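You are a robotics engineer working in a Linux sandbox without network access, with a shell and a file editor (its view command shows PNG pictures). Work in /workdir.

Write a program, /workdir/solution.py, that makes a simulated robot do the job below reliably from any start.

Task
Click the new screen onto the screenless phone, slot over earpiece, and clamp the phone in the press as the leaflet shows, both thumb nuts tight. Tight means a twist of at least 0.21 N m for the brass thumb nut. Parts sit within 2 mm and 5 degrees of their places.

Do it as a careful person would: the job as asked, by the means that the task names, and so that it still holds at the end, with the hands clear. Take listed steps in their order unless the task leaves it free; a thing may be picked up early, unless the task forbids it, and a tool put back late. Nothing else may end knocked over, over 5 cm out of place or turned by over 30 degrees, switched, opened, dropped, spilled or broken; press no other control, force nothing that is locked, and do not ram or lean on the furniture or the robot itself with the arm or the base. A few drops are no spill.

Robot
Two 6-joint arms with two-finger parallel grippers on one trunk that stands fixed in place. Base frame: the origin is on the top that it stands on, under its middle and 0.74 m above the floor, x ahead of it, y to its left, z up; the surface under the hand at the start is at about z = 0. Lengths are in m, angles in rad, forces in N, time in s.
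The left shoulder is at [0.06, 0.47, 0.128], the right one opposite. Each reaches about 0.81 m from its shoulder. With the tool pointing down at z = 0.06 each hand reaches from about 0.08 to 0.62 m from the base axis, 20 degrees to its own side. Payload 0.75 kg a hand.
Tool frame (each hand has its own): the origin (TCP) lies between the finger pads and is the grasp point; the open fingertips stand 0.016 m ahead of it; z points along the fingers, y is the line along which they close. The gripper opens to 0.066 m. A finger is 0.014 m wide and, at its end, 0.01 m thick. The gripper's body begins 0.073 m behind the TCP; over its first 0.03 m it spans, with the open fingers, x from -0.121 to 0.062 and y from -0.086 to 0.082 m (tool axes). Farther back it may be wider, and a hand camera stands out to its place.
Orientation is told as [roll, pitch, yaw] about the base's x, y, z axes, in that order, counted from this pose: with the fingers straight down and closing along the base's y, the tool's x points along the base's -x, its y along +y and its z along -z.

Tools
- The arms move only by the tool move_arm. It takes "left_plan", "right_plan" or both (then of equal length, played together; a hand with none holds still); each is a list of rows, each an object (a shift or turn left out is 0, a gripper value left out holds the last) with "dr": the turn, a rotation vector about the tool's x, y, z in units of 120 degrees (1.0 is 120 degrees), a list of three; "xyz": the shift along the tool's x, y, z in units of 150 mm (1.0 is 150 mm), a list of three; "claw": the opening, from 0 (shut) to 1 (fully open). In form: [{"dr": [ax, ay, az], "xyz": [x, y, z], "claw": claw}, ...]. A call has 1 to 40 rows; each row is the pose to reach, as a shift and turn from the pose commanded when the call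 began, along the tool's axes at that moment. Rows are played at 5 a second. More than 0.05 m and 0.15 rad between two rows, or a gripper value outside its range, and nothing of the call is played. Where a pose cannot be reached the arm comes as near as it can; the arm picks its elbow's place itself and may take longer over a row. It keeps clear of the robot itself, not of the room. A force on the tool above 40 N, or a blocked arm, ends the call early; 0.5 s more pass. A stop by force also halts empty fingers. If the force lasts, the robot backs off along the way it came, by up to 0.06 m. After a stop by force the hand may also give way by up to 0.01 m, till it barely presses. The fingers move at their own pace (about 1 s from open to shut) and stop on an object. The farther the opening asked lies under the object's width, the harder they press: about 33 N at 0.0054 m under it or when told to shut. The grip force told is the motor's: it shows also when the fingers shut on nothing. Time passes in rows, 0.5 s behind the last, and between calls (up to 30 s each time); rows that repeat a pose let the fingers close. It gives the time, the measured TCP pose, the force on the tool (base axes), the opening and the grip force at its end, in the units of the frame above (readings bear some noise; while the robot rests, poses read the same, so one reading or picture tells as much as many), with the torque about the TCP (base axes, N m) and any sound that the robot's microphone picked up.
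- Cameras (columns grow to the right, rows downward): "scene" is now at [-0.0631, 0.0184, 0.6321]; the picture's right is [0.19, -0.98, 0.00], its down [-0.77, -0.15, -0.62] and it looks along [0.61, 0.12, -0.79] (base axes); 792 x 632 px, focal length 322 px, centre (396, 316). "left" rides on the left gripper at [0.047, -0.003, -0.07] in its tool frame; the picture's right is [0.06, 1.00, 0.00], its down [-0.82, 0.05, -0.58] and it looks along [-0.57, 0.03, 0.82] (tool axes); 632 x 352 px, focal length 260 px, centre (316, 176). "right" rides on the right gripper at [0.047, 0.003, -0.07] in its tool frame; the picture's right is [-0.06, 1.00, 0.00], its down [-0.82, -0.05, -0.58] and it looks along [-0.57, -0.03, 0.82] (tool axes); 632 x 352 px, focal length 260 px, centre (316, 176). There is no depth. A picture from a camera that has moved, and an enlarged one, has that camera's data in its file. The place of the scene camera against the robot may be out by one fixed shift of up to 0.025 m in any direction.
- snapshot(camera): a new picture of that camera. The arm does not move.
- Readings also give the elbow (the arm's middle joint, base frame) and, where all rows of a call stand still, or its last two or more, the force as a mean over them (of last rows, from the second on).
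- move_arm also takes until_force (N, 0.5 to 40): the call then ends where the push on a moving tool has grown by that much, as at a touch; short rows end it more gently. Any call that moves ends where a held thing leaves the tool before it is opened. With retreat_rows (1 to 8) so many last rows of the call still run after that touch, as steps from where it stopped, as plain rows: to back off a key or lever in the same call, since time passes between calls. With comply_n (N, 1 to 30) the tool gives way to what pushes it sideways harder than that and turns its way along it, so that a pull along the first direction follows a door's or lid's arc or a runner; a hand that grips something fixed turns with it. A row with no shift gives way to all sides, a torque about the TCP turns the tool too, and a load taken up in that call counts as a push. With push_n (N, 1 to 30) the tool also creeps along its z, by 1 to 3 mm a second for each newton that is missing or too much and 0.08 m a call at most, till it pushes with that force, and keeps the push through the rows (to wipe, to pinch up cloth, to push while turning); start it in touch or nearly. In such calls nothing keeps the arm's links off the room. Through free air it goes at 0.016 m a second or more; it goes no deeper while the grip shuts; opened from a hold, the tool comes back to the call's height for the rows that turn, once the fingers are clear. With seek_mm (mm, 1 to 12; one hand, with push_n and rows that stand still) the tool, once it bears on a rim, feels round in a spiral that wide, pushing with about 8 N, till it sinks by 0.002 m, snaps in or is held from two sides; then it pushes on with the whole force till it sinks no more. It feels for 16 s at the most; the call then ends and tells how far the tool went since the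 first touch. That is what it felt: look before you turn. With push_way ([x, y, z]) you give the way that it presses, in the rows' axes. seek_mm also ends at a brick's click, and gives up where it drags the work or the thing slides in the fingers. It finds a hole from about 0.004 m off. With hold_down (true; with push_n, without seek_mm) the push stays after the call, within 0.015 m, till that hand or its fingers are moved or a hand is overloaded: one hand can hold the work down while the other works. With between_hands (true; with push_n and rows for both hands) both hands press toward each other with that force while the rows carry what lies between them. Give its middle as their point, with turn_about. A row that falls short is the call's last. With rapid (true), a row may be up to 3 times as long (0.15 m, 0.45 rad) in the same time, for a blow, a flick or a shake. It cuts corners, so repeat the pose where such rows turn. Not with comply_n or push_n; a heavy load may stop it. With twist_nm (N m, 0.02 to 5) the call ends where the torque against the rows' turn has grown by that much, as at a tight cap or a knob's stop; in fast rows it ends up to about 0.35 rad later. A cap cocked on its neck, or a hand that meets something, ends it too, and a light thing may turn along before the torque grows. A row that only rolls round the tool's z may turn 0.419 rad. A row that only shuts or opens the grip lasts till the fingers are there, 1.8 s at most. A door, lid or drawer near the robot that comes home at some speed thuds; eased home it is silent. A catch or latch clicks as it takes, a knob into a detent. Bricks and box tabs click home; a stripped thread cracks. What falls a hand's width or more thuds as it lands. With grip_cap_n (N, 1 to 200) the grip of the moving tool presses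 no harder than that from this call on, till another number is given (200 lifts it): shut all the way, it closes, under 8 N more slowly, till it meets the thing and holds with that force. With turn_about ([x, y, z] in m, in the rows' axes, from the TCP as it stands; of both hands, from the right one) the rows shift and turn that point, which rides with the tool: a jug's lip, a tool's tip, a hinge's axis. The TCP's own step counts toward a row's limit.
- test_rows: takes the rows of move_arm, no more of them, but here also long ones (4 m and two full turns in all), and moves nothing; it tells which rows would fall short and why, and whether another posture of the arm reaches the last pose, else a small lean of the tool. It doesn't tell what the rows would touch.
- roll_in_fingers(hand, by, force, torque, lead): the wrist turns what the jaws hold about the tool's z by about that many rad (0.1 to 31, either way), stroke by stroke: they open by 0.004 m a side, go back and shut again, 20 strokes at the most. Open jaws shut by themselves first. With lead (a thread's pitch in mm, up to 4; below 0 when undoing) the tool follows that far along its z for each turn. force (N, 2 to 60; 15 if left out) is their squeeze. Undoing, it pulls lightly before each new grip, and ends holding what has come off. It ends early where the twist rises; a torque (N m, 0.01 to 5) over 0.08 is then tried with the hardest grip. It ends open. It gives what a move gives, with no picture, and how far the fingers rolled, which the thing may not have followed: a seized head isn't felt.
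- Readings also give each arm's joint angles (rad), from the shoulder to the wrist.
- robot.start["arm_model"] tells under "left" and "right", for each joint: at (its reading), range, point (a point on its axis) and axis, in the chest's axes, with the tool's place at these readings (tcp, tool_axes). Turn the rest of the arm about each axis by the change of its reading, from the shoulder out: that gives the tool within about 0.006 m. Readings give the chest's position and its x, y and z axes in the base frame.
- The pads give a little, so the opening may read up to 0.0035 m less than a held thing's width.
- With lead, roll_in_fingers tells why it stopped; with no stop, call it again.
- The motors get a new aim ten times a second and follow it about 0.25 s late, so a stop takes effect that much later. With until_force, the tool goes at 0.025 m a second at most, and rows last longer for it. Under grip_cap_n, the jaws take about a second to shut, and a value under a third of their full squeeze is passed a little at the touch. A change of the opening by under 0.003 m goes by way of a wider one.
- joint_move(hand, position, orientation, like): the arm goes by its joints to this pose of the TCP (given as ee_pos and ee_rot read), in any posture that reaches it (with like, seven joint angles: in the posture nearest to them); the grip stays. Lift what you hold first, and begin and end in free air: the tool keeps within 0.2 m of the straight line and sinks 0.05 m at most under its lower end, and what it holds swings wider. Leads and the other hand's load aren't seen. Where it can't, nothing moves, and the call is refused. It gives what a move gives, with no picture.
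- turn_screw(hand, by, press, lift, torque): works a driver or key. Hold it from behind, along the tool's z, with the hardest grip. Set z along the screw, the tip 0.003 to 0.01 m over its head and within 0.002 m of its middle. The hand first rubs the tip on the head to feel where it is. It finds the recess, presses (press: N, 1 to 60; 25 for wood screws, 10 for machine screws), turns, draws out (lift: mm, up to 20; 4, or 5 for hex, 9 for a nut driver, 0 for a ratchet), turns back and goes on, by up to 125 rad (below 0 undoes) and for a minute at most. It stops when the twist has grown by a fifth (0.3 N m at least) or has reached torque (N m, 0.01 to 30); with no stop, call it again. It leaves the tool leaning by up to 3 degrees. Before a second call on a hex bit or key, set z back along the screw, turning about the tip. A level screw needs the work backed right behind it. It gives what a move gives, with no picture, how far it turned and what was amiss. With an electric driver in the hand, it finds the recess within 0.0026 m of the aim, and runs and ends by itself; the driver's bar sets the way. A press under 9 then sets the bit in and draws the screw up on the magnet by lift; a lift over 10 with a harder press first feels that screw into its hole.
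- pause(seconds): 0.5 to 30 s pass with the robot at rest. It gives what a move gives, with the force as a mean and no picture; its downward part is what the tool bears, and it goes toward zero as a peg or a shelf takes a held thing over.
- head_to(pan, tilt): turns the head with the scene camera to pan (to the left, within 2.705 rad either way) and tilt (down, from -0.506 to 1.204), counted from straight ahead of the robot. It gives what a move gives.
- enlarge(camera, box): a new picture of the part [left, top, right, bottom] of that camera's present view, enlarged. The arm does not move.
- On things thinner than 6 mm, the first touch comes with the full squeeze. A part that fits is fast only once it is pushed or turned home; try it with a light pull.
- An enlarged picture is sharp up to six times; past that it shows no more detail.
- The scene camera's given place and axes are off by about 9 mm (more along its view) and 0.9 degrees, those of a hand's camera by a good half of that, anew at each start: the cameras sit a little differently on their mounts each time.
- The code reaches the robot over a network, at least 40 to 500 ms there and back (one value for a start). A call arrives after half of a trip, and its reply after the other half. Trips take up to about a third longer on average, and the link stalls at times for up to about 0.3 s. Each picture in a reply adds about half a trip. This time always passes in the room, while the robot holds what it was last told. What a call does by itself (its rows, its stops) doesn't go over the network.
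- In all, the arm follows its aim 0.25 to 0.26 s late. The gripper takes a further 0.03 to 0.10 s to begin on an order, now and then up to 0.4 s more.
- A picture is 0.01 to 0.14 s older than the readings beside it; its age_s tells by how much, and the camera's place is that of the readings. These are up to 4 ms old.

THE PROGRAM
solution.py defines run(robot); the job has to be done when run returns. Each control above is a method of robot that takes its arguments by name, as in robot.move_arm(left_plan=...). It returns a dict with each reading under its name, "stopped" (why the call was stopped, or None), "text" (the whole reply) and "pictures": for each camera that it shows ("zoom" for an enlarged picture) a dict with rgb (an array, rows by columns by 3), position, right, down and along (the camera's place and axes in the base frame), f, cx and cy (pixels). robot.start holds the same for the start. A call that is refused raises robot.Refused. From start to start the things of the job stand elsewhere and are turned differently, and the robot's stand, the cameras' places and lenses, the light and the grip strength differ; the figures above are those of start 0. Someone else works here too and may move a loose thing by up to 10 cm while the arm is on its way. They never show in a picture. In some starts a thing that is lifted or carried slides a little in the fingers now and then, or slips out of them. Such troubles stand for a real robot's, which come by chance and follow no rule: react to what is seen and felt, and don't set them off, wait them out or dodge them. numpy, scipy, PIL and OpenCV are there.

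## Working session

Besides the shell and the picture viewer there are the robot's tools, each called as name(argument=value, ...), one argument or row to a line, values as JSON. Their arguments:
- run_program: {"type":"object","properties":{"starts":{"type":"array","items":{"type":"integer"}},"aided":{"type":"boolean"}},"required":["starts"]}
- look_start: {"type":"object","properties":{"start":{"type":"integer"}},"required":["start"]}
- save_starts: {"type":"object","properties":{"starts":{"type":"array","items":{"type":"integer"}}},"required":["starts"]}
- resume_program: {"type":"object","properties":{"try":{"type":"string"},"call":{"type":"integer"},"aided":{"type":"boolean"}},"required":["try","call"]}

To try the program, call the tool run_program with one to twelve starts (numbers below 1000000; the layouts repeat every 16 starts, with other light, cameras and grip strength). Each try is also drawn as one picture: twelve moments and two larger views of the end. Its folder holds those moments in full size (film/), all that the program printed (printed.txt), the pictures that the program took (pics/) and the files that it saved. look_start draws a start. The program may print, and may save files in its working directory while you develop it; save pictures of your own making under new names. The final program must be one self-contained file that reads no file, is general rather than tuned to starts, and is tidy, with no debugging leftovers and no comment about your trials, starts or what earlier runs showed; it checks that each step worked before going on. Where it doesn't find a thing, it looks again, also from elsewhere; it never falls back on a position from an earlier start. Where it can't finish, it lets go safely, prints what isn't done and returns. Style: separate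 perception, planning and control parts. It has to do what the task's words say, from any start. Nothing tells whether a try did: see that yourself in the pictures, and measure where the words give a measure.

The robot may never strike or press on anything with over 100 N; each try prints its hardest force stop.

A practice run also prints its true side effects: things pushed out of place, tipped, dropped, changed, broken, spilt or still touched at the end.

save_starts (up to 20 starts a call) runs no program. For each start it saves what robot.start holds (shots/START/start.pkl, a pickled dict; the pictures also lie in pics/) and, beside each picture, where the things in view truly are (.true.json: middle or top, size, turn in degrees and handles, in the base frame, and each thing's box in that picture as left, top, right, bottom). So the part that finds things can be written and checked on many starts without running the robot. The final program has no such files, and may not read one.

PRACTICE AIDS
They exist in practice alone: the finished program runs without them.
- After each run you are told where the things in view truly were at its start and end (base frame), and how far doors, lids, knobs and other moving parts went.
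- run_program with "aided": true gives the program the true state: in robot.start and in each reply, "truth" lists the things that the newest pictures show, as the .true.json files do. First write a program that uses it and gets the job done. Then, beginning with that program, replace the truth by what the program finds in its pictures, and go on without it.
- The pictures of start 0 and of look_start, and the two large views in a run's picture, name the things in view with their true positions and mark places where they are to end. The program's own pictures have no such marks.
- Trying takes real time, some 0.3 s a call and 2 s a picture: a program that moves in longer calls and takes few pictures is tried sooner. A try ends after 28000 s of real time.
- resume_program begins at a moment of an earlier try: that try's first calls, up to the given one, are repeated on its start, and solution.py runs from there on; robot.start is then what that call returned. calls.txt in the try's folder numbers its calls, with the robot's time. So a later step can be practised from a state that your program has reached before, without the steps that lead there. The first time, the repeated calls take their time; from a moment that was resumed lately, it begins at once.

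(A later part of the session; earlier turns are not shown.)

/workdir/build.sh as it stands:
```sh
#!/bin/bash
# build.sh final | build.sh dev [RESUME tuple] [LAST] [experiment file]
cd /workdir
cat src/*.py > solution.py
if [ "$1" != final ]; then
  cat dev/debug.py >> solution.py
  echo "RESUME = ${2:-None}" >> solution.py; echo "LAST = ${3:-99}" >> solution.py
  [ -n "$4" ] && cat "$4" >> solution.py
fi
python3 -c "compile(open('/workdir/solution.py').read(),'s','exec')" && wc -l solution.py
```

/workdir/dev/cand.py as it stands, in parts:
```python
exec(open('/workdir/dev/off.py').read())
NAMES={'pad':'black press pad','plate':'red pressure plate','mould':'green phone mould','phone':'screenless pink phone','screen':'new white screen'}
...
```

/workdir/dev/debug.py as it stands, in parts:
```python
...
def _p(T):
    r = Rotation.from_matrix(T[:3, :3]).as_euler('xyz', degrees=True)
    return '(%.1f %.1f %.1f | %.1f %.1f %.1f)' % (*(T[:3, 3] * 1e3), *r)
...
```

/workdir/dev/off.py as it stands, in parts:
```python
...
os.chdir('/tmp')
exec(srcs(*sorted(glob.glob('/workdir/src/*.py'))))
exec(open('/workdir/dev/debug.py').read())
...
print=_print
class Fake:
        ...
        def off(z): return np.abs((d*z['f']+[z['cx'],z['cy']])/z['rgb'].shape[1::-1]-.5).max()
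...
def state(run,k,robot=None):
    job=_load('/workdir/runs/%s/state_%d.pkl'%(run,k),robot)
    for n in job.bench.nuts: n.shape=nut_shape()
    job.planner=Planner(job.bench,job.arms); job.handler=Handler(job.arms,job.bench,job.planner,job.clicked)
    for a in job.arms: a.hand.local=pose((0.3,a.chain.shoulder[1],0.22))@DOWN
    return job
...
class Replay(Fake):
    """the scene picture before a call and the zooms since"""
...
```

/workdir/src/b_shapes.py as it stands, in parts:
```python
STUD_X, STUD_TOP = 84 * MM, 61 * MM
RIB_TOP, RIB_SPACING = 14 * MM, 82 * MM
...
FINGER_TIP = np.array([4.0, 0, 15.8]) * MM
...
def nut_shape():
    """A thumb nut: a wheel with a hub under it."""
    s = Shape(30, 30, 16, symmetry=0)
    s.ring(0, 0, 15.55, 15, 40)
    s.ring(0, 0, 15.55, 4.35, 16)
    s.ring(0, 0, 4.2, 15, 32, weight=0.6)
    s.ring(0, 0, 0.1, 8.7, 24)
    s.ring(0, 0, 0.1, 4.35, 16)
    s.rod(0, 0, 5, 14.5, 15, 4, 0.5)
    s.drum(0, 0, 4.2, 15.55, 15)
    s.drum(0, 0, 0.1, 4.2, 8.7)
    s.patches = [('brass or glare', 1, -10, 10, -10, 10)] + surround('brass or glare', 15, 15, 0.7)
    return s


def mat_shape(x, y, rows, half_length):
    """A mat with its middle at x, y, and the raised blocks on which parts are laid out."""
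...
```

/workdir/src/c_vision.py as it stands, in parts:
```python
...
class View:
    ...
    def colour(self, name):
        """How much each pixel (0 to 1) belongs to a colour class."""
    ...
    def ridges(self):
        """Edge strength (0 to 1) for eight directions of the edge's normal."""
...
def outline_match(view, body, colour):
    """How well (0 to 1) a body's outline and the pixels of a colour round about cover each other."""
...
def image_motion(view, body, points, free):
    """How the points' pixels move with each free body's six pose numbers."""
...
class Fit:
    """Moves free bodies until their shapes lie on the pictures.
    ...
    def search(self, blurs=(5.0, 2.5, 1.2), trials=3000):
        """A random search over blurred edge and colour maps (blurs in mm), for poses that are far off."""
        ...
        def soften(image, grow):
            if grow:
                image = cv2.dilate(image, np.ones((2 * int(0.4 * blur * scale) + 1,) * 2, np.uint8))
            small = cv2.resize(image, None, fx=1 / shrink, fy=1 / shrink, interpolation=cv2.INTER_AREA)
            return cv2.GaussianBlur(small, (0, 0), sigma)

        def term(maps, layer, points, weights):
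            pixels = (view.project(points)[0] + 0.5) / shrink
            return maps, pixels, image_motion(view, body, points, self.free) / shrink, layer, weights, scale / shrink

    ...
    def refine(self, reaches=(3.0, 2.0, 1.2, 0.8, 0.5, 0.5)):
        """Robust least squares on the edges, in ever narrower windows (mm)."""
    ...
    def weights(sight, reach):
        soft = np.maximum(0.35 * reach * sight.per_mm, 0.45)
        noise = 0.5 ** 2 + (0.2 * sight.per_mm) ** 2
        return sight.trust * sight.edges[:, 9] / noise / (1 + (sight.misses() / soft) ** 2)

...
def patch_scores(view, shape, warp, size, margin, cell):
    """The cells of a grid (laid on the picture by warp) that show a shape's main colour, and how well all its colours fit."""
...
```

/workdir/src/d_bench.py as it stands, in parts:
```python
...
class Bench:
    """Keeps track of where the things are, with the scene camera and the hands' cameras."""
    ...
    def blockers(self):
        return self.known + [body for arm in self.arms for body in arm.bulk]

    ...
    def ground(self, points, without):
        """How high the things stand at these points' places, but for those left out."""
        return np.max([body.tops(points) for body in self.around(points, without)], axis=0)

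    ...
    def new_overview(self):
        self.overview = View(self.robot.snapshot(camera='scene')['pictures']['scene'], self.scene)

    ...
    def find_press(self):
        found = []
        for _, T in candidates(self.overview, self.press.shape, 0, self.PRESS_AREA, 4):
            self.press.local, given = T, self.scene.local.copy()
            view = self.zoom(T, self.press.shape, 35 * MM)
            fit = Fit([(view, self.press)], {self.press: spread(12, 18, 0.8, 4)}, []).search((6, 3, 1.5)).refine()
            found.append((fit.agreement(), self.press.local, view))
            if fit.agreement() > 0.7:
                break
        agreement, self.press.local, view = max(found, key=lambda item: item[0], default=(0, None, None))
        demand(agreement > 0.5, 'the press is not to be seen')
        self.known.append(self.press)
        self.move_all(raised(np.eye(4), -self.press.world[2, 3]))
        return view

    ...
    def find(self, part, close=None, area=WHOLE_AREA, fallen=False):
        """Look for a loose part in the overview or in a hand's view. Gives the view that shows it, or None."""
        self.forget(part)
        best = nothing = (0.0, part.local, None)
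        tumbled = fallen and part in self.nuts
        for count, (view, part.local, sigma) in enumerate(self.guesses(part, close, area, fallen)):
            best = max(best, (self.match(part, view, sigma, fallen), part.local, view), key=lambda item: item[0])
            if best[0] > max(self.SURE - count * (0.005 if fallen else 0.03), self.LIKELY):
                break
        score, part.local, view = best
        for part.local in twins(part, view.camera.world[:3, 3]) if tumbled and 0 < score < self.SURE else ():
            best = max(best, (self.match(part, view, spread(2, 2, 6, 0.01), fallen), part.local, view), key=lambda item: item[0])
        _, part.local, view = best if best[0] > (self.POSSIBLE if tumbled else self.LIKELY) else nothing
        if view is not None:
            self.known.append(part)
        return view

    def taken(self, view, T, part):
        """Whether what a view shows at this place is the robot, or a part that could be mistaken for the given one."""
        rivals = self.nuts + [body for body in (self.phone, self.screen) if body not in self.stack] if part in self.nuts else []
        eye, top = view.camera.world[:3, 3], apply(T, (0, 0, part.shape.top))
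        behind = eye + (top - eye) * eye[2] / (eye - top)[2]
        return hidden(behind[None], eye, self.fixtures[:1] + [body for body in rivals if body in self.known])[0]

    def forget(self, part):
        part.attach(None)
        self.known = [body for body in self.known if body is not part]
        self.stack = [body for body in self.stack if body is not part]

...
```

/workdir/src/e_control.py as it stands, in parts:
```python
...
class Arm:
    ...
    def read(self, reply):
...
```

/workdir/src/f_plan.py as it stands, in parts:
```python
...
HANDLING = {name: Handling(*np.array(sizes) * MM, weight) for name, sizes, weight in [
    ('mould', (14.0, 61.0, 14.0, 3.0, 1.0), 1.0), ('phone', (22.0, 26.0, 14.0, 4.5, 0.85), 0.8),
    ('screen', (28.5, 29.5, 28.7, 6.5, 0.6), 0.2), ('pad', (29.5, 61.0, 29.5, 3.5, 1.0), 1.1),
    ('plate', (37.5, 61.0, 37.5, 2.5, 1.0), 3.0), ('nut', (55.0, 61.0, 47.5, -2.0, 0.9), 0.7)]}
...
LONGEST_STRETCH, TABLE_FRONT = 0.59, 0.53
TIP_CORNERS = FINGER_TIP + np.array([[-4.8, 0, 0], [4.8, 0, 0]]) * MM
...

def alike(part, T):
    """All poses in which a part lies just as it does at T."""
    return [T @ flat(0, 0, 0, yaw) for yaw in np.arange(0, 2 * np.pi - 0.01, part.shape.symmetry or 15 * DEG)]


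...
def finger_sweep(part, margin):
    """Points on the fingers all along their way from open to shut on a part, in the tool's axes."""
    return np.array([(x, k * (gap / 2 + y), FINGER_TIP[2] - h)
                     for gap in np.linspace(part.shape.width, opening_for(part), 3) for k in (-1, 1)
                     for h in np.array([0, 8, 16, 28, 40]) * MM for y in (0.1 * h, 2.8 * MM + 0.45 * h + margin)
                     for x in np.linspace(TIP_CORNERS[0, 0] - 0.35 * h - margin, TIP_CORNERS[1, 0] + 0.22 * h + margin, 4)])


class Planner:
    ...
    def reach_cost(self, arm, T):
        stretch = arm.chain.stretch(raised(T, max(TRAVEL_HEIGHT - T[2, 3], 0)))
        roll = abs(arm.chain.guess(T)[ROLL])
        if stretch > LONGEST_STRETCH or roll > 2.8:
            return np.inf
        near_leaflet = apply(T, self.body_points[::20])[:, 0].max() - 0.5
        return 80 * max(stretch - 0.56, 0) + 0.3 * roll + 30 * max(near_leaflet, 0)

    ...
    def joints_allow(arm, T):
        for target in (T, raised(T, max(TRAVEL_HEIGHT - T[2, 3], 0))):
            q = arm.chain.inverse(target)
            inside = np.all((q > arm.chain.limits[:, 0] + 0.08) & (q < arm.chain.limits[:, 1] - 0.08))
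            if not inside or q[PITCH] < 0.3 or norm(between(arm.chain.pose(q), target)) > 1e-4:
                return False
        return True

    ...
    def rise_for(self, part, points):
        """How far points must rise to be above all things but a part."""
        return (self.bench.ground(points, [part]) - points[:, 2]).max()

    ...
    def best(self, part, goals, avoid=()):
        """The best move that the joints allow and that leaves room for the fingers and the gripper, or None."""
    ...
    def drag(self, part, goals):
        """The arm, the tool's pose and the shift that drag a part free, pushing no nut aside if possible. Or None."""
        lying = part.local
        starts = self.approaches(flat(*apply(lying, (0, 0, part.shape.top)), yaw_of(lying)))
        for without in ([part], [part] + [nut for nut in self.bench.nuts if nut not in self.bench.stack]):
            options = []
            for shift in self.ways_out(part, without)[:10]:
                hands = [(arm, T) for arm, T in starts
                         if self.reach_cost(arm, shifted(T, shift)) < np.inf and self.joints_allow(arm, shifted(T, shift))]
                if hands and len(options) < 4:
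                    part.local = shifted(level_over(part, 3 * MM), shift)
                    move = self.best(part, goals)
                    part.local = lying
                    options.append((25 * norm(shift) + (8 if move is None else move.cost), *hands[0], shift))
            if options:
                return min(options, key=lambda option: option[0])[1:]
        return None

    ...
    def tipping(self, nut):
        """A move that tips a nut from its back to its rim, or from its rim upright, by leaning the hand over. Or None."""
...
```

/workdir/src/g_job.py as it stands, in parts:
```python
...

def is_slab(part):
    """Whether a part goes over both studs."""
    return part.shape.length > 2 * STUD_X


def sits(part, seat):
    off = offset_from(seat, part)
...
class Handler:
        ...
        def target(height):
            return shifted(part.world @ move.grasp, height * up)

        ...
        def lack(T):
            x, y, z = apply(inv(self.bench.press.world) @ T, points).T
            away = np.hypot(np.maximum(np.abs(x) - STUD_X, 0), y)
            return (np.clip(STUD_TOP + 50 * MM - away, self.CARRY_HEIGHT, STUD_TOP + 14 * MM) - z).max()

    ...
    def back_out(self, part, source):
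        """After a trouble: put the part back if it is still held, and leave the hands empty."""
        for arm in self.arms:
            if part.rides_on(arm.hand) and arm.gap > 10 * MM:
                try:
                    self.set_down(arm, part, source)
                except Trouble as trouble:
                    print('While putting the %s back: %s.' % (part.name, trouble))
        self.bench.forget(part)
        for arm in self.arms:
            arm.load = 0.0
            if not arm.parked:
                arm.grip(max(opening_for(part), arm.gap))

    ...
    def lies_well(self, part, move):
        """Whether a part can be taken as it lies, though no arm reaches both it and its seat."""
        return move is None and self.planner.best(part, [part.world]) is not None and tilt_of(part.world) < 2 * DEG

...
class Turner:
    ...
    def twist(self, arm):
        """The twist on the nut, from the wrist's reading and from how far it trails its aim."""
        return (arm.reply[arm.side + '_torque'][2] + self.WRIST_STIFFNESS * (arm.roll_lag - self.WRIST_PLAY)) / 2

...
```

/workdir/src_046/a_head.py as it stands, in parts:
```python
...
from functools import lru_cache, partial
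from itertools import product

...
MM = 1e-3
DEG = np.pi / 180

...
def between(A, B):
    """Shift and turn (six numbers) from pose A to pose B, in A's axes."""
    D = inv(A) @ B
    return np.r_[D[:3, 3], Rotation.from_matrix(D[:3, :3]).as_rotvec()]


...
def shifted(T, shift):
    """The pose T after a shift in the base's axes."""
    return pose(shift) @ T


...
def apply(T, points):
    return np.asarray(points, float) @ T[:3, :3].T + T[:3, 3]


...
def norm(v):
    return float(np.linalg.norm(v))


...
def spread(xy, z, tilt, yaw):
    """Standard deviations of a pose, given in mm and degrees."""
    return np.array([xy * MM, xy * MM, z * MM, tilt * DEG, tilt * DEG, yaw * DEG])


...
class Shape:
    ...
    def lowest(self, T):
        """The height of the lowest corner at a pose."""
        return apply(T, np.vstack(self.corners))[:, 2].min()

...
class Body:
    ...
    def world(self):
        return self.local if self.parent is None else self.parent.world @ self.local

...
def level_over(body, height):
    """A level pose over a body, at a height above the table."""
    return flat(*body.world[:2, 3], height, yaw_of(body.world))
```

```bash
cd /workdir; ls runs | tail -70 | tr '\n' ' '; for r in runs/04[0-6]*; do [ -f $r/log.txt ] && awk -v r=$(basename $r) '/=== step 7/{f=1} f&&/find nut/{print r, $0}' $r/log.txt; done | cut -c1-150
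```

```text
020_start0 021_start0 022_start0 023_start0 024_start0 025_start0 026_start0 027_start0 028_start0 029_start1 029_start2 029_start3 029_start4 030_start1 031_start4 031_start6 032_start6 033_start6 034_start12 034_start7 035_start12 035_start7 036_start10 036_start9 038_start11 038_start13 038_start14 038_start15 039_start14 040_start104 040_start108 040_start112 040_start113 040_start114 040_start115 040_start116 040_start117 041_start108 042_start108 043_start108 044_start105 044_start106 044_start107 044_start109 044_start110 044_start111 044_start118 044_start119 045_start208 045_start209 045_start210 045_start211 045_start212 045_start213 045_start216 045_start220 045_start222 045_start223 045_start227 045_start228 046_start230 046_start231 046_start232 046_start233 046_start234 046_start235 046_start236 046_start237 046_start239 046_start243 040_start115 [270  769s] find nut True (64.1 111.1 3.5 | 0.2 -0.3 -0.0) f.nut:0.98/81
040_start117 [968 2187s] find nut False (319.9 -116.6 55.0 | 0.1 -0.5 59.5) f.nut:0.51/101
040_start117 [970 2221s] find nut True (320.3 -118.0 56.7 | -50.3 53.7 -29.0) c.nut:0.69/86
040_start117 [987 2301s] find nut True (238.5 -116.7 -1.4 | -0.0 1.0 -0.0) f.nut:0.99/81
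044_start105 [247  657s] find nut True (182.6 -107.3 -0.8 | 0.0 -0.1 -0.0) f.nut:0.98/80
044_start105 [323  788s] find nut True (187.6 -397.7 2.7 | -0.1 -0.0 0.0) f.nut:0.98/82
044_start105 [335  812s] find nut True (187.6 -397.7 2.7 | -0.1 -0.0 0.0) f.nut:0.98/82
044_start110 [220  541s] find nut True (406.1 -188.5 3.4 | 0.2 0.6 0.0) f.nut:0.47/101
044_start119 [153  420s] find nut True (241.8 -19.4 -0.4 | 0.2 -0.2 -0.0) f.nut:1.00/80
045_start222 [192 1384s] find nut True (304.8 -134.3 57.7 | -41.1 -8.2 17.9) f.nut:0.90/81
045_start222 [205 1465s] find nut True (304.5 -134.2 58.2 | -41.2 -8.1 17.8) f.nut:0.90/81
045_start222 [218 1564s] find nut True (304.4 -134.2 58.4 | -41.4 -8.1 17.9) f.nut:0.91/81
045_start222 [233 1654s] find nut True (304.9 -134.3 57.7 | -41.1 -8.2 17.9) f.nut:0.89/81
045_start222 [246 1742s] find nut True (304.8 -134.3 57.7 | -41.0 -8.2 17.9) f.nut:0.91/81
045_start222 [261 1843s] find nut True (304.8 -134.4 57.7 | -41.1 -8.2 17.9) f.nut:0.91/81
045_start228 [213 1498s] find nut True (473.1 127.2 22.0 | -179.9 -1.4 -0.0) f.nut:0.91/103
045_start228 [226 1574s] find nut True (473.7 127.3 21.3 | -179.5 -1.0 -0.0) f.nut:0.93/103
045_start228 [239 1640s] find nut True (473.9 127.3 21.0 | -179.5 -0.9 -0.0) f.nut:0.93/103
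045_start228 [261 1770s] find nut True (238.6 130.5 10.6 | 90.4 -0.1 18.6) f.nut:0.83/103
045_start228 [283 1906s] find nut True (199.7 197.1 15.4 | 179.4 0.2 -0.0) f.nut:0.99/102
045_start228 [303 2057s] find nut False (163.1 193.5 18.3 | 102.5 53.0 -163.1) f.nut:0.27/97
045_start228 [305 2088s] find nut True (160.5 195.8 17.8 | -91.1 0.1 5.7) c.nut:0.32/100
045_start228 [323 2168s] find nut True (185.2 152.7 -1.3 | 0.2 -0.0 -0.0) f.nut:0.99/81
046_start234 [195  782s] find nut True (447.6 166.6 21.5 | -179.7 -1.0 -0.0) f.nut:0.53/101
046_start234 [216  927s] find nut True (170.4 130.3 12.0 | 92.4 -0.4 19.4) f.nut:0.76/95
046_start234 [236 1035s] find nut True (155.2 79.8 15.3 | 179.7 0.3 -0.0) f.nut:0.99/101
046_start234 [258 1172s] find nut False (199.7 74.2 17.8 | -112.5 -84.1 27.0) f.nut:0.30/95
046_start234 [260 1210s] find nut True (196.7 92.4 11.8 | 89.7 0.0 5.3) c.nut:0.70/95
046_start234 [273 1319s] find nut False (197.6 95.5 13.2 | 91.9 1.6 6.1) f.nut:0.31/96
046_start234 [275 1348s] find nut True (196.3 93.6 15.2 | 87.6 0.1 3.6) c.nut:0.58/95
046_start234 [288 1422s] find nut True (193.4 73.1 16.5 | -92.4 0.1 6.8) f.nut:0.27/95
046_start234 [305 1490s] find nut True (162.1 71.9 -0.4 | 0.5 -0.1 -0.0) f.nut:0.99/81
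046_start236 [261  999s] find nut True (418.0 -282.9 3.4 | 0.2 -0.0 -0.0) f.nut:0.98/81
```

```bash
cd /workdir; cat > /tmp/rim2.py <<'E'
exec(open('/workdir/dev/off.py').read())
_draw=lambda *a:None
cases=[('040_start115',270),('040_start117',968),('040_start117',987),('044_start105',247),('044_start105',323),('044_start110',220),('044_start119',153),('046_start234',195),('046_start236',261),('045_start228',283),('045_start228',323)]
m0=Bench.match; rows=[]
def match(s,part,view,sigma,fallen):
    r=m0(s,part,view,sigma,fallen); rows.append((r,outline_match(view,part,'brass or glare'),part.world.copy())); return r
Bench.match=match
for run,call in cases:
  try:
    job=state(run,7,Replay(run,call)); b=job.bench; b.new_overview()
    for n in b.nuts: b.forget(n)
    nut=b.nuts[0]; rows.clear()
    print('==',run,call); b.find(nut,fallen=True)
    for r,iou,T in sorted(rows,key=lambda x:-x[0])[:3]: print('   %.2f iou %.2f'%(r,iou),_p(T),'axis',T[:3,2])
  except Exception as e: print(run,call,repr(e))
E
time python3 /tmp/rim2.py
```

```text
== 040_start115 270
[2s] find nut True (64.0 111.1 3.5 | 0.2 -0.3 -0.0) f.nut:0.98/81
   0.98 iou 0.89 (64.0 111.1 3.5 | 0.2 -0.3 -0.0) axis [-0. -0.  1.]
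   0.86 iou 0.82 (324.1 77.7 45.4 | -0.4 -0.1 0.0) axis [-0.    0.01  1.  ]
   0.86 iou 0.82 (324.1 77.7 45.4 | -0.1 -0.0 0.0) axis [-0.  0.  1.]
== 040_start117 968
[2s] find nut True (464.4 27.7 -1.2 | 0.0 2.0 0.0) f.nut:0.94/81
   0.94 iou 0.98 (464.4 27.7 -1.2 | 0.0 2.0 0.0) axis [ 0.03 -0.    1.  ]
== 040_start117 987
[3s] find nut True (238.5 -116.7 -1.2 | -0.0 1.0 -0.0) f.nut:0.99/81
   0.99 iou 0.98 (238.5 -116.7 -1.2 | -0.0 1.0 -0.0) axis [0.02 0.   1.  ]
== 044_start105 247
[3s] find nut True (182.6 -107.3 -0.8 | 0.0 -0.1 -0.0) f.nut:0.98/80
   0.98 iou 0.97 (182.6 -107.3 -0.8 | 0.0 -0.1 -0.0) axis [-0. -0.  1.]
== 044_start105 323
[4s] find nut True (187.3 -397.6 2.6 | -0.1 -0.0 0.0) f.nut:0.98/82
   0.98 iou 0.96 (187.3 -397.6 2.6 | -0.1 -0.0 0.0) axis [-0.  0.  1.]
== 044_start110 220
[5s] find nut True (406.7 -188.8 2.5 | 0.2 0.5 0.0) f.nut:0.95/81
   0.95 iou 0.98 (406.7 -188.8 2.5 | 0.2 0.5 0.0) axis [ 0.01 -0.    1.  ]
== 044_start119 153
[5s] find nut True (241.8 -19.4 -0.4 | 0.2 -0.2 -0.0) f.nut:1.00/80
   1.00 iou 0.97 (241.8 -19.4 -0.4 | 0.2 -0.2 -0.0) axis [-0. -0.  1.]
== 046_start234 195
[6s] find nut True (424.6 -157.1 2.3 | 0.2 0.3 0.0) f.nut:0.99/81
   0.99 iou 0.97 (424.6 -157.1 2.3 | 0.2 0.3 0.0) axis [ 0.01 -0.    1.  ]
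   0.71 iou 0.95 (446.6 166.3 2.0 | -0.2 0.5 -0.0) axis [0.01 0.   1.  ]
   0.70 iou 0.95 (446.1 166.1 2.5 | -0.4 0.9 -0.0) axis [0.01 0.01 1.  ]
== 046_start236 261
[7s] find nut True (417.9 -283.0 3.6 | 0.2 -0.0 -0.0) f.nut:0.98/81
   0.98 iou 0.95 (417.9 -283.0 3.6 | 0.2 -0.0 -0.0) axis [-0. -0.  1.]
== 045_start228 283
[12s] find nut True (324.4 247.1 47.1 | -0.1 0.0 -0.0) f.nut:0.55/102
   0.89 iou 0.80 (324.4 247.1 47.1 | -0.1 0.0 -0.0) axis [0. 0. 1.]
   0.89 iou 0.80 (324.3 247.1 47.2 | -0.2 -0.0 0.0) axis [-0.  0.  1.]
   0.86 iou 0.91 (199.2 196.6 -3.9 | -0.3 0.3 -0.0) axis [0.   0.01 1.  ]
== 045_start228 323
[12s] find nut True (185.1 152.6 -1.4 | 0.1 -0.0 -0.0) f.nut:0.99/81
   0.99 iou 0.97 (185.1 152.6 -1.4 | 0.1 -0.0 -0.0) axis [-0. -0.  1.]
real	0m12.905s
user	0m20.591s
sys	0m0.444s
```

```bash
cd /workdir; ./build.sh final; python3 - <<'E'
import ast,re,collections
s=open('solution.py').read(); t=ast.parse(s)
words=collections.Counter(re.findall(r'[A-Za-z_]\w*',s))
for n in ast.walk(t):
    if isinstance(n,(ast.FunctionDef,ast.ClassDef)) and words[n.name]<2: print('unused',n.name)
    if isinstance(n,ast.FunctionDef):
        st={x.id for x in ast.walk(n) if isinstance(x,ast.Name) and isinstance(x.ctx,ast.Store)}|{a.arg for a in n.args.args}
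        ld={x.id for x in ast.walk(n) if isinstance(x,ast.Name) and isinstance(x.ctx,ast.Load)}
        for v in st-ld-{'_','self'}: print('unused local',n.name,v)
    if isinstance(n,ast.Name) and isinstance(n.ctx,ast.Store) and words[n.id]<2: print('unused name',n.id)
    if isinstance(n,ast.Attribute) and isinstance(n.ctx,ast.Store) and words[n.attr]<2: print('unused attr',n.attr)
print(sorted((len(l),i+1) for i,l in enumerate(s.split('\n')) if len(l)>125)[::-1])
E
grep -n "#" solution.py | head -40
```

```text
2373 solution.py
unused local find_press given
[(148, 887), (133, 1695), (131, 745), (129, 1642), (129, 1000), (128, 1640), (128, 1393), (128, 1008), (128, 977), (127, 1913), (127, 1610), (127, 1325), (126, 760)]
21:# =============================================================================
22:# Geometry
23:# =============================================================================
400:# =============================================================================
401:# Perception
402:# =============================================================================
863:    # ----- pictures -----
878:    # ----- finding things from afar -----
1028:    # ----- measuring from nearby -----
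1141:# =============================================================================
1142:# Control
1143:# =============================================================================
1269:    # ----- readings -----
1306:    # ----- moves -----
1494:# =============================================================================
1495:# Planning
1496:# =============================================================================
1500:# Of each part in the press: how high its underside lies when it is seated and when it enters its guide,
1501:# and how high the things under the fingertips stand. Then how far the fingertips should reach below its
1502:# underside for a firm hold, how closely it must be lined up, and its weight (N).
1749:# =============================================================================
1750:# The job
1751:# =============================================================================
1807:    # ----- picking up -----
1869:    # ----- putting down -----
1990:    # ----- pressing -----
2042:    # ----- parts that have gone astray -----
2060:    # ----- whole moves -----
```

```bash
cd /workdir; awk 'length>122{print FILENAME":"FNR": "length": "$0}' src/*.py
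```

```text
src/c_vision.py:302: 124:                     J = np.einsum('ni,nia->na', sight.normal, image_motion(sight.view, sight.body, sight.points, self.free))
src/c_vision.py:346: 131:         i, j, score = patch_scores(view, shape, lens @ plane @ grid, (np.ptp(extent, axis=0) / cell).astype(int) + 1, margin, cell)
src/c_vision.py:355: 125:         if len(best) < count and score > 0.1 and all(norm(T[:3, 3] - other[:3, 3]) > 0.7 * shape.width for _, other in best):
src/c_vision.py:361: 126:     """The cells of a grid (laid on the picture by warp) that show a shape's main colour, and how well all its colours fit."""
src/d_bench.py:33: 123:     NUT_TILTS = [tilt * DEG * np.array([np.cos(a), np.sin(a), 0]) for tilt, ways in ((180, 1), (90, 12), (28, 6), (155, 4))
src/d_bench.py:104: 148:         for part, mat in ((self.screen, mat_shape(22, -8, (0, -86), 50)), (self.pad, mat_shape(0, 0, np.array([-1, 0, 1]) * RIB_SPACING / MM, 77))):
src/d_bench.py:185: 123:             T = shifted(turned, ray * (max(shape.lowest(T) - 0.14 * shape.length, 1 * MM) - shape.lowest(turned)) / ray[2])
src/d_bench.py:194: 128:         if part in self.nuts and any(norm((part.world - nut.world)[:2, 3]) < 26 * MM for nut in self.nuts if nut in self.known):
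src/d_bench.py:217: 129:             best = max(best, (self.match(part, view, spread(2, 2, 6, 0.01), fallen), part.local, view), key=lambda item: item[0])
src/d_bench.py:225: 128:         rivals = self.nuts + [body for body in (self.phone, self.screen) if body not in self.stack] if part in self.nuts else []
src/e_control.py:185: 127:         """Send joint aims as rows. Tells whether they ran to their end; a stop is a trouble unless the options ask for one."""
src/e_control.py:253: 128:         """Up, over the poses and clear of the mast, and down to the last. lack(pose) tells how much higher the way must lie."""
src/e_control.py:303: 125:             self.bias = np.clip(self.bias + 0.2 * (step != 0) * np.clip(self.q - goal, -0.005, 0.005), -self.BIAS, self.BIAS)
src/f_plan.py:60: 124:                      for x in np.linspace(TIP_CORNERS[0, 0] - 0.35 * h - margin, TIP_CORNERS[1, 0] + 0.22 * h + margin, 4)])
src/f_plan.py:99: 123:         alongs = {'phone': [0, 15, -15, 30, -30], 'screen': [0, 15, -15, 30, -30], 'nut': [0]}.get(part.name, [0, 12, -12])
src/f_plan.py:116: 125:         """The move with the fingertips no deeper than what lies under them allows. It is void if too little is held then."""
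src/f_plan.py:117: 127:         rise, wide_rise = (self.rise_for(part, apply(move.source @ move.grasp, sweep)) / move.source[2, 2] for sweep in sweeps)
src/f_plan.py:141: 124:         strips = [(x * MM, k * (part.shape.width / 2 + y * MM), 0) for x in (-20, 0, 20) for y in (10, 20) for k in (-1, 1)]
src/f_plan.py:147: 128:             under, round_about = (self.bench.ground((points + shifts[:, None]).reshape(-1, 3), without).reshape(len(shifts), -1)
src/f_plan.py:149: 129:             passes = np.logical_and.accumulate((under <= highest).all(axis=1) & (berth[:, 0].max() + shifts[:, 0] < TABLE_FRONT))
src/f_plan.py:162: 123:                          if self.reach_cost(arm, shifted(T, shift)) < np.inf and self.joints_allow(arm, shifted(T, shift))]
src/f_plan.py:202: 133:                 cost = 0.03 * max(left / DEG - 20, 0) + 6 * (left > 62 * DEG) + 6 * (left > 106 * DEG) + 0.1 * max(wide_rise, 0) / MM
src/g_job.py:80: 124:                 return np.r_[scales @ apply(T - target(height), FINGER_TIP), between(target(0), T)[3:] * (0.11, 0.04, 0.04)]
src/g_job.py:165: 127:         """Start a held part into its guide, if it has one, on its way down to the pose end(). After a miss, aim against it."""
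src/g_job.py:271: 123:         """Slide a screen that lies a little off on the phone to its place: by its middle, or by an end if it is turned."""
```

```bash
cd /workdir; cp -r src /tmp/src_before_wrap; awk 'length>120 && length<=122{print FILENAME":"FNR": "length": "$0}' src/*.py
```

```text
src/b_shapes.py:102: 121:                  ('green', 0.25, 50, 56, -24, -16), ('green', -0.3, -58, 44, -24, 24), ('white', -0.2, -42, 42, -22, 22)]
src/c_vision.py:277: 122:         yield term(np.array([soften(m, True) for m in view.ridges()]), layer, sight.points[some], weights / weights.sum())
src/c_vision.py:372: 121:             total = S[i1:i1 + n, j1:j1 + m] - S[i0:i0 + n, j1:j1 + m] - S[i1:i1 + n, j0:j0 + m] + S[i0:i0 + n, j0:j0 + m]
src/d_bench.py:18: 122:     """The other poses in which a nut's wheel looks much the same from a point: leaning the other way, and end for end."""
src/d_bench.py:243: 122:         return np.mean(sum(self.overview.colour(name)[v, u] for name in ('grey', 'dark', 'green', 'red', 'brass'))) < 0.02
src/d_bench.py:295: 122:                 Fit([(close, body) for body in guides], {arm.hand: spread(5, 5, 2, 2)}, self.blockers()).search().refine()
src/f_plan.py:139: 122:         """Level shifts, the shortest first, that take a part past everything to flat ground with room for the fingers."""
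src/f_plan.py:192: 122:         """A move that tips a nut from its back to its rim, or from its rim upright, by leaning the hand over. Or None."""
src/g_job.py:45: 121:         """Find a part anew: with the arms out of the way, else from above where it was last, else all over the bench."""
src/g_job.py:324: 122:         drag = self.planner.drag(part, goals) if hard and part.shape.symmetry and not self.lies_well(part, move) else None
src/g_job.py:454: 122:         """Turn a nut on in steps, in fine ones once it bears, and no further if the screen pops. Gives the last twist."""
```

```bash
cd /workdir; cat > /tmp/wrap.py <<'E'
def rep(f,*pairs):
    p='/workdir/src/'+f; s=open(p).read()
    for a,b in pairs:
        assert s.count(a)==1,(f,a,s.count(a))
        s=s.replace(a,b)
    open(p,'w').write(s)
rep('b_shapes.py',
("""                 ('green', 0.25, 50, 56, -24, -16), ('green', -0.3, -58, 44, -24, 24), ('white', -0.2, -42, 42, -22, 22)]""",
"""                 ('green', 0.25, 50, 56, -24, -16), ('green', -0.3, -58, 44, -24, 24),
                 ('white', -0.2, -42, 42, -22, 22)]"""))
rep('c_vision.py',
("""        yield term(np.array([soften(m, True) for m in view.ridges()]), layer, sight.points[some], weights / weights.sum())
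""","""        ridges = np.array([soften(ridge, True) for ridge in view.ridges()])
        yield term(ridges, layer, sight.points[some], weights / weights.sum())
"""),
("""                    J = np.einsum('ni,nia->na', sight.normal, image_motion(sight.view, sight.body, sight.points, self.free))
""","""                    motion = image_motion(sight.view, sight.body, sight.points, self.free)
                    J = np.einsum('ni,nia->na', sight.normal, motion)
"""),
("""        i, j, score = patch_scores(view, shape, lens @ plane @ grid, (np.ptp(extent, axis=0) / cell).astype(int) + 1, margin, cell)
""","""        size = (np.ptp(extent, axis=0) / cell).astype(int) + 1
        i, j, score = patch_scores(view, shape, lens @ plane @ grid, size, margin, cell)
"""),
("""        if len(best) < count and score > 0.1 and all(norm(T[:3, 3] - other[:3, 3]) > 0.7 * shape.width for _, other in best):
""","""        apart = all(norm(T[:3, 3] - other[:3, 3]) > 0.7 * shape.width for _, other in best)
        if len(best) < count and score > 0.1 and apart:
"""),
('''"""The cells of a grid (laid on the picture by warp) that show a shape's main colour, and how well all its colours fit."""''',
'''"""The cells of a grid (warp lays it on the picture) that show a shape's main colour, and how its colours fit."""'''),
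("""            total = S[i1:i1 + n, j1:j1 + m] - S[i0:i0 + n, j1:j1 + m] - S[i1:i1 + n, j0:j0 + m] + S[i0:i0 + n, j0:j0 + m]
            keep = total.ravel() > 0.3 * (i1 - i0) * (j1 - j0)
""","""            bands = S[i1:i1 + n] - S[i0:i0 + n]
            keep = (bands[:, j1:j1 + m] - bands[:, j0:j0 + m]).ravel() > 0.3 * (i1 - i0) * (j1 - j0)
"""))
rep('d_bench.py',
('''"""The other poses in which a nut's wheel looks much the same from a point: leaning the other way, and end for end."""''',
'''"""The other poses in which a nut's wheel looks alike from a point: leaning the other way, and end for end."""'''),
("""    NUT_TILTS = [tilt * DEG * np.array([np.cos(a), np.sin(a), 0]) for tilt, ways in ((180, 1), (90, 12), (28, 6), (155, 4))
                 for a in np.arange(ways) * 2 * np.pi / ways]
""","""    NUT_TILTS = [tilt * DEG * np.array([np.cos(a), np.sin(a), 0])
                 for tilt, ways in ((180, 1), (90, 12), (28, 6), (155, 4)) for a in np.arange(ways) * 2 * np.pi / ways]
"""),
("""        for part, mat in ((self.screen, mat_shape(22, -8, (0, -86), 50)), (self.pad, mat_shape(0, 0, np.array([-1, 0, 1]) * RIB_SPACING / MM, 77))):
""","""        ribs = np.array([-1, 0, 1]) * RIB_SPACING / MM
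        for part, mat in ((self.screen, mat_shape(22, -8, (0, -86), 50)), (self.pad, mat_shape(0, 0, ribs, 77))):
"""),
("self.press.local, given = T, self.scene.local.copy()","self.press.local = T"),
("""            T = shifted(turned, ray * (max(shape.lowest(T) - 0.14 * shape.length, 1 * MM) - shape.lowest(turned)) / ray[2])
""","""            rest = max(shape.lowest(T) - 0.14 * shape.length, 1 * MM)
            T = shifted(turned, ray * (rest - shape.lowest(turned)) / ray[2])
"""),
("""        if part in self.nuts and any(norm((part.world - nut.world)[:2, 3]) < 26 * MM for nut in self.nuts if nut in self.known):
""","""        others = [nut for nut in self.nuts if nut in self.known]
        if part in self.nuts and any(norm((part.world - nut.world)[:2, 3]) < 26 * MM for nut in others):
"""),
("""            best = max(best, (self.match(part, view, sigma, fallen), part.local, view), key=lambda item: item[0])
""","""            best = max(best, (self.match(part, view, sigma, fallen), part.local, view), key=first)
"""),
("""            best = max(best, (self.match(part, view, spread(2, 2, 6, 0.01), fallen), part.local, view), key=lambda item: item[0])
""","""            best = max(best, (self.match(part, view, spread(2, 2, 6, 0.01), fallen), part.local, view), key=first)
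"""),
("""        rivals = self.nuts + [body for body in (self.phone, self.screen) if body not in self.stack] if part in self.nuts else []
""","""        rivals = self.nuts + [body for body in (self.phone, self.screen) if body not in self.stack]
        rivals = [body for body in rivals if body in self.known and part in self.nuts]
"""),
("self.fixtures[:1] + [body for body in rivals if body in self.known])[0]","self.fixtures[:1] + rivals)[0]"),
("""        return np.mean(sum(self.overview.colour(name)[v, u] for name in ('grey', 'dark', 'green', 'red', 'brass'))) < 0.02
""","""        things = sum(self.overview.colour(name)[v, u] for name in ('grey', 'dark', 'green', 'red', 'brass'))
        return np.mean(things) < 0.02
"""),
("""                Fit([(close, body) for body in guides], {arm.hand: spread(5, 5, 2, 2)}, self.blockers()).search().refine()
""","""                pairs = [(close, body) for body in guides]
                Fit(pairs, {arm.hand: spread(5, 5, 2, 2)}, self.blockers()).search().refine()
"""))
rep('e_control.py',
('''"""Send joint aims as rows. Tells whether they ran to their end; a stop is a trouble unless the options ask for one."""''',
'''"""Send joint aims as rows. Tells whether they all ran; a stop is a trouble unless the options ask for one."""'''),
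('''"""Up, over the poses and clear of the mast, and down to the last. lack(pose) tells how much higher the way must lie."""''',
'''"""Up, over the poses, clear of the mast and down to the last. lack(pose) tells how far the way must rise."""'''),
("""            self.bias = np.clip(self.bias + 0.2 * (step != 0) * np.clip(self.q - goal, -0.005, 0.005), -self.BIAS, self.BIAS)
""","""            left_over = (step != 0) * np.clip(self.q - goal, -0.005, 0.005)
            self.bias = np.clip(self.bias + 0.2 * left_over, -self.BIAS, self.BIAS)
"""))
rep('f_plan.py',
("""    return np.array([(x, k * (gap / 2 + y), FINGER_TIP[2] - h)
""","""    back, front = TIP_CORNERS[:, 0]
    return np.array([(x, k * (gap / 2 + y), FINGER_TIP[2] - h)
"""),
("np.linspace(TIP_CORNERS[0, 0] - 0.35 * h - margin, TIP_CORNERS[1, 0] + 0.22 * h + margin, 4)","np.linspace(back - 0.35 * h - margin, front + 0.22 * h + margin, 4)"),
("""        alongs = {'phone': [0, 15, -15, 30, -30], 'screen': [0, 15, -15, 30, -30], 'nut': [0]}.get(part.name, [0, 12, -12])
""","""        alongs = [0, 12, -12] if is_slab(part) else [0, 15, -15, 30, -30] if part.shape.symmetry else [0]
"""),
('''def alike(part, T):''','''def is_slab(part):
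    """Whether a part goes over both studs."""
    return part.shape.length > 2 * STUD_X


def alike(part, T):'''),
('''"""The move with the fingertips no deeper than what lies under them allows. It is void if too little is held then."""
        rise, wide_rise = (self.rise_for(part, apply(move.source @ move.grasp, sweep)) / move.source[2, 2] for sweep in sweeps)
''','''"""The move with the fingertips no deeper than the ground allows. It is void if too little is held then."""
        start = move.source @ move.grasp
        rise, wide_rise = (self.rise_for(part, apply(start, sweep)) / move.source[2, 2] for sweep in sweeps)
'''),
('''"""Level shifts, the shortest first, that take a part past everything to flat ground with room for the fingers."""''',
'''"""Level shifts, the shortest first, that take a part past everything to flat ground with room to grip it."""'''),
("""        strips = [(x * MM, k * (part.shape.width / 2 + y * MM), 0) for x in (-20, 0, 20) for y in (10, 20) for k in (-1, 1)]
""","""        strips = [(x * MM, k * (part.shape.width / 2 + y * MM), 0) for x, y, k in product((-20, 0, 20), (10, 20), (-1, 1))]
""".replace("for x, y, k in product((-20, 0, 20), (10, 20), (-1, 1))]","\n                  for x, y, k in product((-20, 0, 20), (10, 20), (-1, 1))]").replace("0) \n","0)\n")),
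("""            under, round_about = (self.bench.ground((points + shifts[:, None]).reshape(-1, 3), without).reshape(len(shifts), -1)
                                  for points in (sole, berth))
            passes = np.logical_and.accumulate((under <= highest).all(axis=1) & (berth[:, 0].max() + shifts[:, 0] < TABLE_FRONT))
""","""            swept = [(points + shifts[:, None]).reshape(-1, 3) for points in (sole, berth)]
            under, round_about = (self.bench.ground(points, without).reshape(len(shifts), -1) for points in swept)
            on_table = berth[:, 0].max() + shifts[:, 0] < TABLE_FRONT
            passes = np.logical_and.accumulate((under <= highest).all(axis=1) & on_table)
"""),
("""                hands = [(arm, T) for arm, T in starts
                         if self.reach_cost(arm, shifted(T, shift)) < np.inf and self.joints_allow(arm, shifted(T, shift))]
""","""                hands = [(arm, T) for arm, T in starts if self.reach_cost(arm, shifted(T, shift)) < np.inf
                         and self.joints_allow(arm, shifted(T, shift))]
"""),
('''"""A move that tips a nut from its back to its rim, or from its rim upright, by leaning the hand over. Or None."""''',
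'''"""A move that leans the hand over to tip a nut from its back to its rim, or from there upright. Or None."""'''),
("""                cost = 0.03 * max(left / DEG - 20, 0) + 6 * (left > 62 * DEG) + 6 * (left > 106 * DEG) + 0.1 * max(wide_rise, 0) / MM
""","""                cost = 0.03 * max(left / DEG - 20, 0) + 6 * (left > 62 * DEG) + 6 * (left > 106 * DEG)
                cost += 0.1 * max(wide_rise, 0) / MM
"""))
rep('g_job.py',
('''def is_slab(part):
    """Whether a part goes over both studs."""
    return part.shape.length > 2 * STUD_X


''',''),
('''"""Find a part anew: with the arms out of the way, else from above where it was last, else all over the bench."""''',
'''"""Find a part anew: with the arms out of the way, else from above its last place, else all over the bench."""'''),
("""                return np.r_[scales @ apply(T - target(height), FINGER_TIP), between(target(0), T)[3:] * (0.11, 0.04, 0.04)]
""","""                turn = between(target(0), T)[3:]
                return np.r_[scales @ apply(T - target(height), FINGER_TIP), turn * (0.11, 0.04, 0.04)]
"""),
('''"""Start a held part into its guide, if it has one, on its way down to the pose end(). After a miss, aim against it."""''',
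'''"""Start a held part into its guide, if it has one, toward the pose end(). After a miss, aim against it."""'''),
('''"""Slide a screen that lies a little off on the phone to its place: by its middle, or by an end if it is turned."""''',
'''"""Slide a screen that lies a little off to its place: by its middle, or by an end if it is turned."""'''),
("""        drag = self.planner.drag(part, goals) if hard and part.shape.symmetry and not self.lies_well(part, move) else None
""","""        stuck = hard and part.shape.symmetry and not self.lies_well(part, move)
        drag = self.planner.drag(part, goals) if stuck else None
"""),
('''"""Turn a nut on in steps, in fine ones once it bears, and no further if the screen pops. Gives the last twist."""''',
'''"""Turn a nut on in steps, fine ones once it bears, and no further if the screen pops. Gives the last twist."""'''),
("""        except Trouble as trouble:
            print('Stopped: %s. Not done""","""        except (Trouble, robot.Refused) as trouble:
            print('Stopped: %s. Not done"""))
E
python3 /tmp/wrap.py; grep -n "key=lambda \(item\|option\): \(item\|option\)\[0\]\|\bfirst\b" src/*.py | cut -c1-170
```

```text
src/d_bench.py:120:        agreement, self.press.local, view = max(found, key=lambda item: item[0], default=(0, None, None))
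src/d_bench.py:172:        """Views, poses and their spreads from which to fit a part: first as its colours suggest, then tilted."""
src/d_bench.py:215:            best = max(best, (self.match(part, view, sigma, fallen), part.local, view), key=first)
src/d_bench.py:220:            best = max(best, (self.match(part, view, spread(2, 2, 6, 0.01), fallen), part.local, view), key=first)
src/d_bench.py:279:            best = max(best, (fit.agreement(self.press), arm.hand.local), key=lambda item: item[0])
src/d_bench.py:325:        """Measure a part that lies anyhow: against the hand first, and then both against the scene."""
src/e_control.py:266:        """The way after its first posture, with as few rows as a calm pace allows."""
src/e_control.py:300:            step = min(options, key=lambda option: option[0])[1]
src/f_plan.py:103:        """The possible moves with the firmest hold, the cheapest first, as far as reach can tell."""
src/f_plan.py:146:        """Level shifts, the shortest first, that take a part past everything to flat ground with room to grip it."""
src/f_plan.py:178:                return min(options, key=lambda option: option[0])[1:]
src/f_plan.py:182:        """Level poses on the bare table within reach of both arms, those toward a side (y) first."""
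src/f_plan.py:205:        for yaw, (first, then) in product(yaws, self.TIPS):
src/f_plan.py:206:            start = shifted(tool_over(yaw, first, middle[2] - 5 * MM, FINGER_PAD), middle * (1, 1, 0))
src/f_plan.py:215:        for cost, arm, grasp, lean in sorted(options, key=lambda option: option[0])[:8]:
src/f_plan.py:227:        """Arms and tool poses with the fingertips at a level pose, the easiest first."""
src/f_plan.py:232:        options = sorted((option for option in options if option[0] < np.inf), key=lambda option: option[0])[:16]
src/f_plan.py:234:        return [option[1:] for option in sorted(options, key=lambda option: option[0]) if option[0] < np.inf]
src/g_job.py:470:        A nut that gets ahead tips the plate, and the screen pops. Then the other one catches up first.
```

```bash
cd /workdir; sed -i 's/key=lambda item: item\[0\]/key=FIRST/; s/key=lambda option: option\[0\]/key=FIRST/; s/key=first)/key=FIRST)/' src/*.py
sed -i 's/^from itertools import product/&\nfrom operator import itemgetter/; s/^DEG = np.pi \/ 180/&\nFIRST = itemgetter(0)/' src/a_head.py
sed -n 1,22p src/a_head.py; awk 'length>120{print FILENAME":"FNR": "length": "$0}' src/*.py; ./build.sh dev None 99; diff -r /tmp/src_before_wrap src | grep -c '^[<>]'; python3 /tmp/rim2.py | head -12; sed -n 143,162p src/f_plan.py
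```

```text
"""Fit a new screen to a phone and clamp it in the screen press.

The program has four parts: geometry (poses and the shapes of the things),
perception (finding those shapes in pictures), control (moving the soft arms
precisely) and planning (grasps and the steps of the leaflet).
"""
import re
from collections import namedtuple
from functools import lru_cache, partial
from itertools import product
from operator import itemgetter

import cv2
import numpy as np
from scipy.spatial import ConvexHull
from scipy.spatial.transform import Rotation

MM = 1e-3
DEG = np.pi / 180
FIRST = itemgetter(0)


2545 solution.py
133
== 040_start115 270
[2s] find nut True (64.0 111.1 3.5 | 0.2 -0.3 -0.0) f.nut:0.98/81
   0.98 iou 0.89 (64.0 111.1 3.5 | 0.2 -0.3 -0.0) axis [-0. -0.  1.]
   0.86 iou 0.82 (324.1 77.7 45.4 | -0.4 -0.1 0.0) axis [-0.    0.01  1.  ]
   0.86 iou 0.82 (324.1 77.7 45.4 | -0.1 -0.0 0.0) axis [-0.  0.  1.]
== 040_start117 968
[2s] find nut True (464.4 27.7 -1.2 | 0.0 2.0 0.0) f.nut:0.94/81
   0.94 iou 0.98 (464.4 27.7 -1.2 | 0.0 2.0 0.0) axis [ 0.03 -0.    1.  ]
== 040_start117 987
[3s] find nut True (238.5 -116.7 -1.2 | -0.0 1.0 -0.0) f.nut:0.99/81
   0.99 iou 0.98 (238.5 -116.7 -1.2 | -0.0 1.0 -0.0) axis [0.02 0.   1.  ]
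== 044_start105 247
        return best if best.cost < np.inf else None

    def ways_out(self, part, without):
        """Level shifts, the shortest first, that take a part past everything to flat ground with room to grip it."""
        sole, lengths = apply(part.world, part.shape.sole(1.5 * MM)), np.arange(1, 41) * 5 * MM
        strips = [(x * MM, k * (part.shape.width / 2 + y * MM), 0)
                  for x, y, k in product((-20, 0, 20), (10, 20), (-1, 1))]
        berth = apply(level_over(part, 0), np.vstack([part.shape.sole(-4 * MM), strips]))
        highest = np.maximum(sole[:, 2], self.bench.ground(sole, without)) + 1 * MM
        found = []
        for angle in yaw_of(part.world) + np.arange(24) * 15 * DEG:
            shifts = lengths[:, None] * (np.cos(angle), np.sin(angle), 0)
            swept = [(points + shifts[:, None]).reshape(-1, 3) for points in (sole, berth)]
            under, round_about = (self.bench.ground(points, without).reshape(len(shifts), -1) for points in swept)
            on_table = berth[:, 0].max() + shifts[:, 0] < TABLE_FRONT
            passes = np.logical_and.accumulate((under <= highest).all(axis=1) & on_table)
            ends = (np.ptp(round_about, axis=1) < 0.5 * MM) & (round_about.max(axis=1) < 5 * MM) & (lengths > 18 * MM)
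            found += list(shifts[passes & ends][:1])
        return sorted(found, key=norm)
Exception ignored on flushing sys.stdout:
BrokenPipeError: [Errno 32] Broken pipe
```

```bash
cd /workdir; cat > /tmp/ex.py <<'E'
exec(open('/workdir/dev/off.py').read())
_draw=lambda *a:None
job=state('046_start234',7,Replay('046_start234',236)); b=job.bench; b.new_overview(); p=job.planner
nut=min(b.nuts,key=lambda n:norm(n.world[:2,3]-(0.415,0.117))); b.find(nut,fallen=True)
m=p.tipping(nut); print(m.cost,_p(m.goal))
job=state('046_start234',1,Replay('046_start234',236)); b=job.bench; p=job.planner
for part in (b.plate,b.screen,b.mould):
    goals=alike(part,level_over(b.press,HANDLING[part.name].seat))
    p.best(part,goals); d=p.drag(part,goals); print(part.name,None if d is None else d[2])
E
python3 /tmp/ex.py; rm -rf src_047; cp -r src src_047
```

```text
[4s] find nut True (155.2 79.8 15.2 | 179.7 0.3 -0.0) f.nut:0.99/101
9.67455922702772 (182.2 154.6 17.1 | -110.9 -66.0 41.7)
[16s] plan plate ('0.96', 'left', 'grasp', '(4.0 0.0 13.3 | 0.0 0.0 0.0)', 'goal', '(317.7 61.1 37.5 | 0.0 0.0 -89.4)')
plate None
[20s] plan screen ('2.45', 'right', 'grasp', '(-9.2 0.0 8.6 | 0.0 20.0 180.0)', 'goal', '(317.7 61.1 28.5 | 0.0 0.0 90.6)')
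[22s] plan screen ('3.68', 'right', 'grasp', '(-1.6 0.0 15.4 | 0.0 -20.0 0.0)', 'goal', '(317.7 61.1 28.5 | 0.0 0.0 90.6)')
[22s] plan screen ('3.46', 'right', 'grasp', '(-1.6 0.0 15.4 | 0.0 -20.0 0.0)', 'goal', '(317.7 61.1 28.5 | 0.0 0.0 90.6)')
[22s] plan screen ('5.48', 'right', 'grasp', '(-6.7 0.0 13.0 | 0.0 10.0 180.0)', 'goal', '(317.7 61.1 28.5 | 0.0 0.0 90.6)')
[23s] plan screen ('3.44', 'right', 'grasp', '(-1.6 0.0 15.4 | 0.0 -20.0 0.0)', 'goal', '(317.7 61.1 28.5 | 0.0 0.0 90.6)')
screen [ 0.14 -0.1   0.  ]
[23s] plan mould ('1.32', 'left', 'grasp', '(4.0 0.0 16.5 | 0.0 0.0 0.0)', 'goal', '(317.7 61.1 14.0 | 0.0 0.0 -89.4)')
[25s] plan mould ('0.47', 'left', 'grasp', '(4.0 0.0 12.8 | 0.0 0.0 0.0)', 'goal', '(317.7 61.1 14.0 | 0.0 0.0 -89.4)')
[26s] plan mould ('0.48', 'left', 'grasp', '(4.0 0.0 12.8 | 0.0 0.0 0.0)', 'goal', '(317.7 61.1 14.0 | 0.0 0.0 -89.4)')
[26s] plan mould ('0.51', 'left', 'grasp', '(4.0 0.0 12.8 | 0.0 0.0 0.0)', 'goal', '(317.7 61.1 14.0 | 0.0 0.0 -89.4)')
[26s] plan mould ('0.49', 'left', 'grasp', '(4.0 0.0 12.8 | 0.0 0.0 0.0)', 'goal', '(317.7 61.1 14.0 | 0.0 0.0 -89.4)')
mould [-0.01  0.04  0.  ]
```

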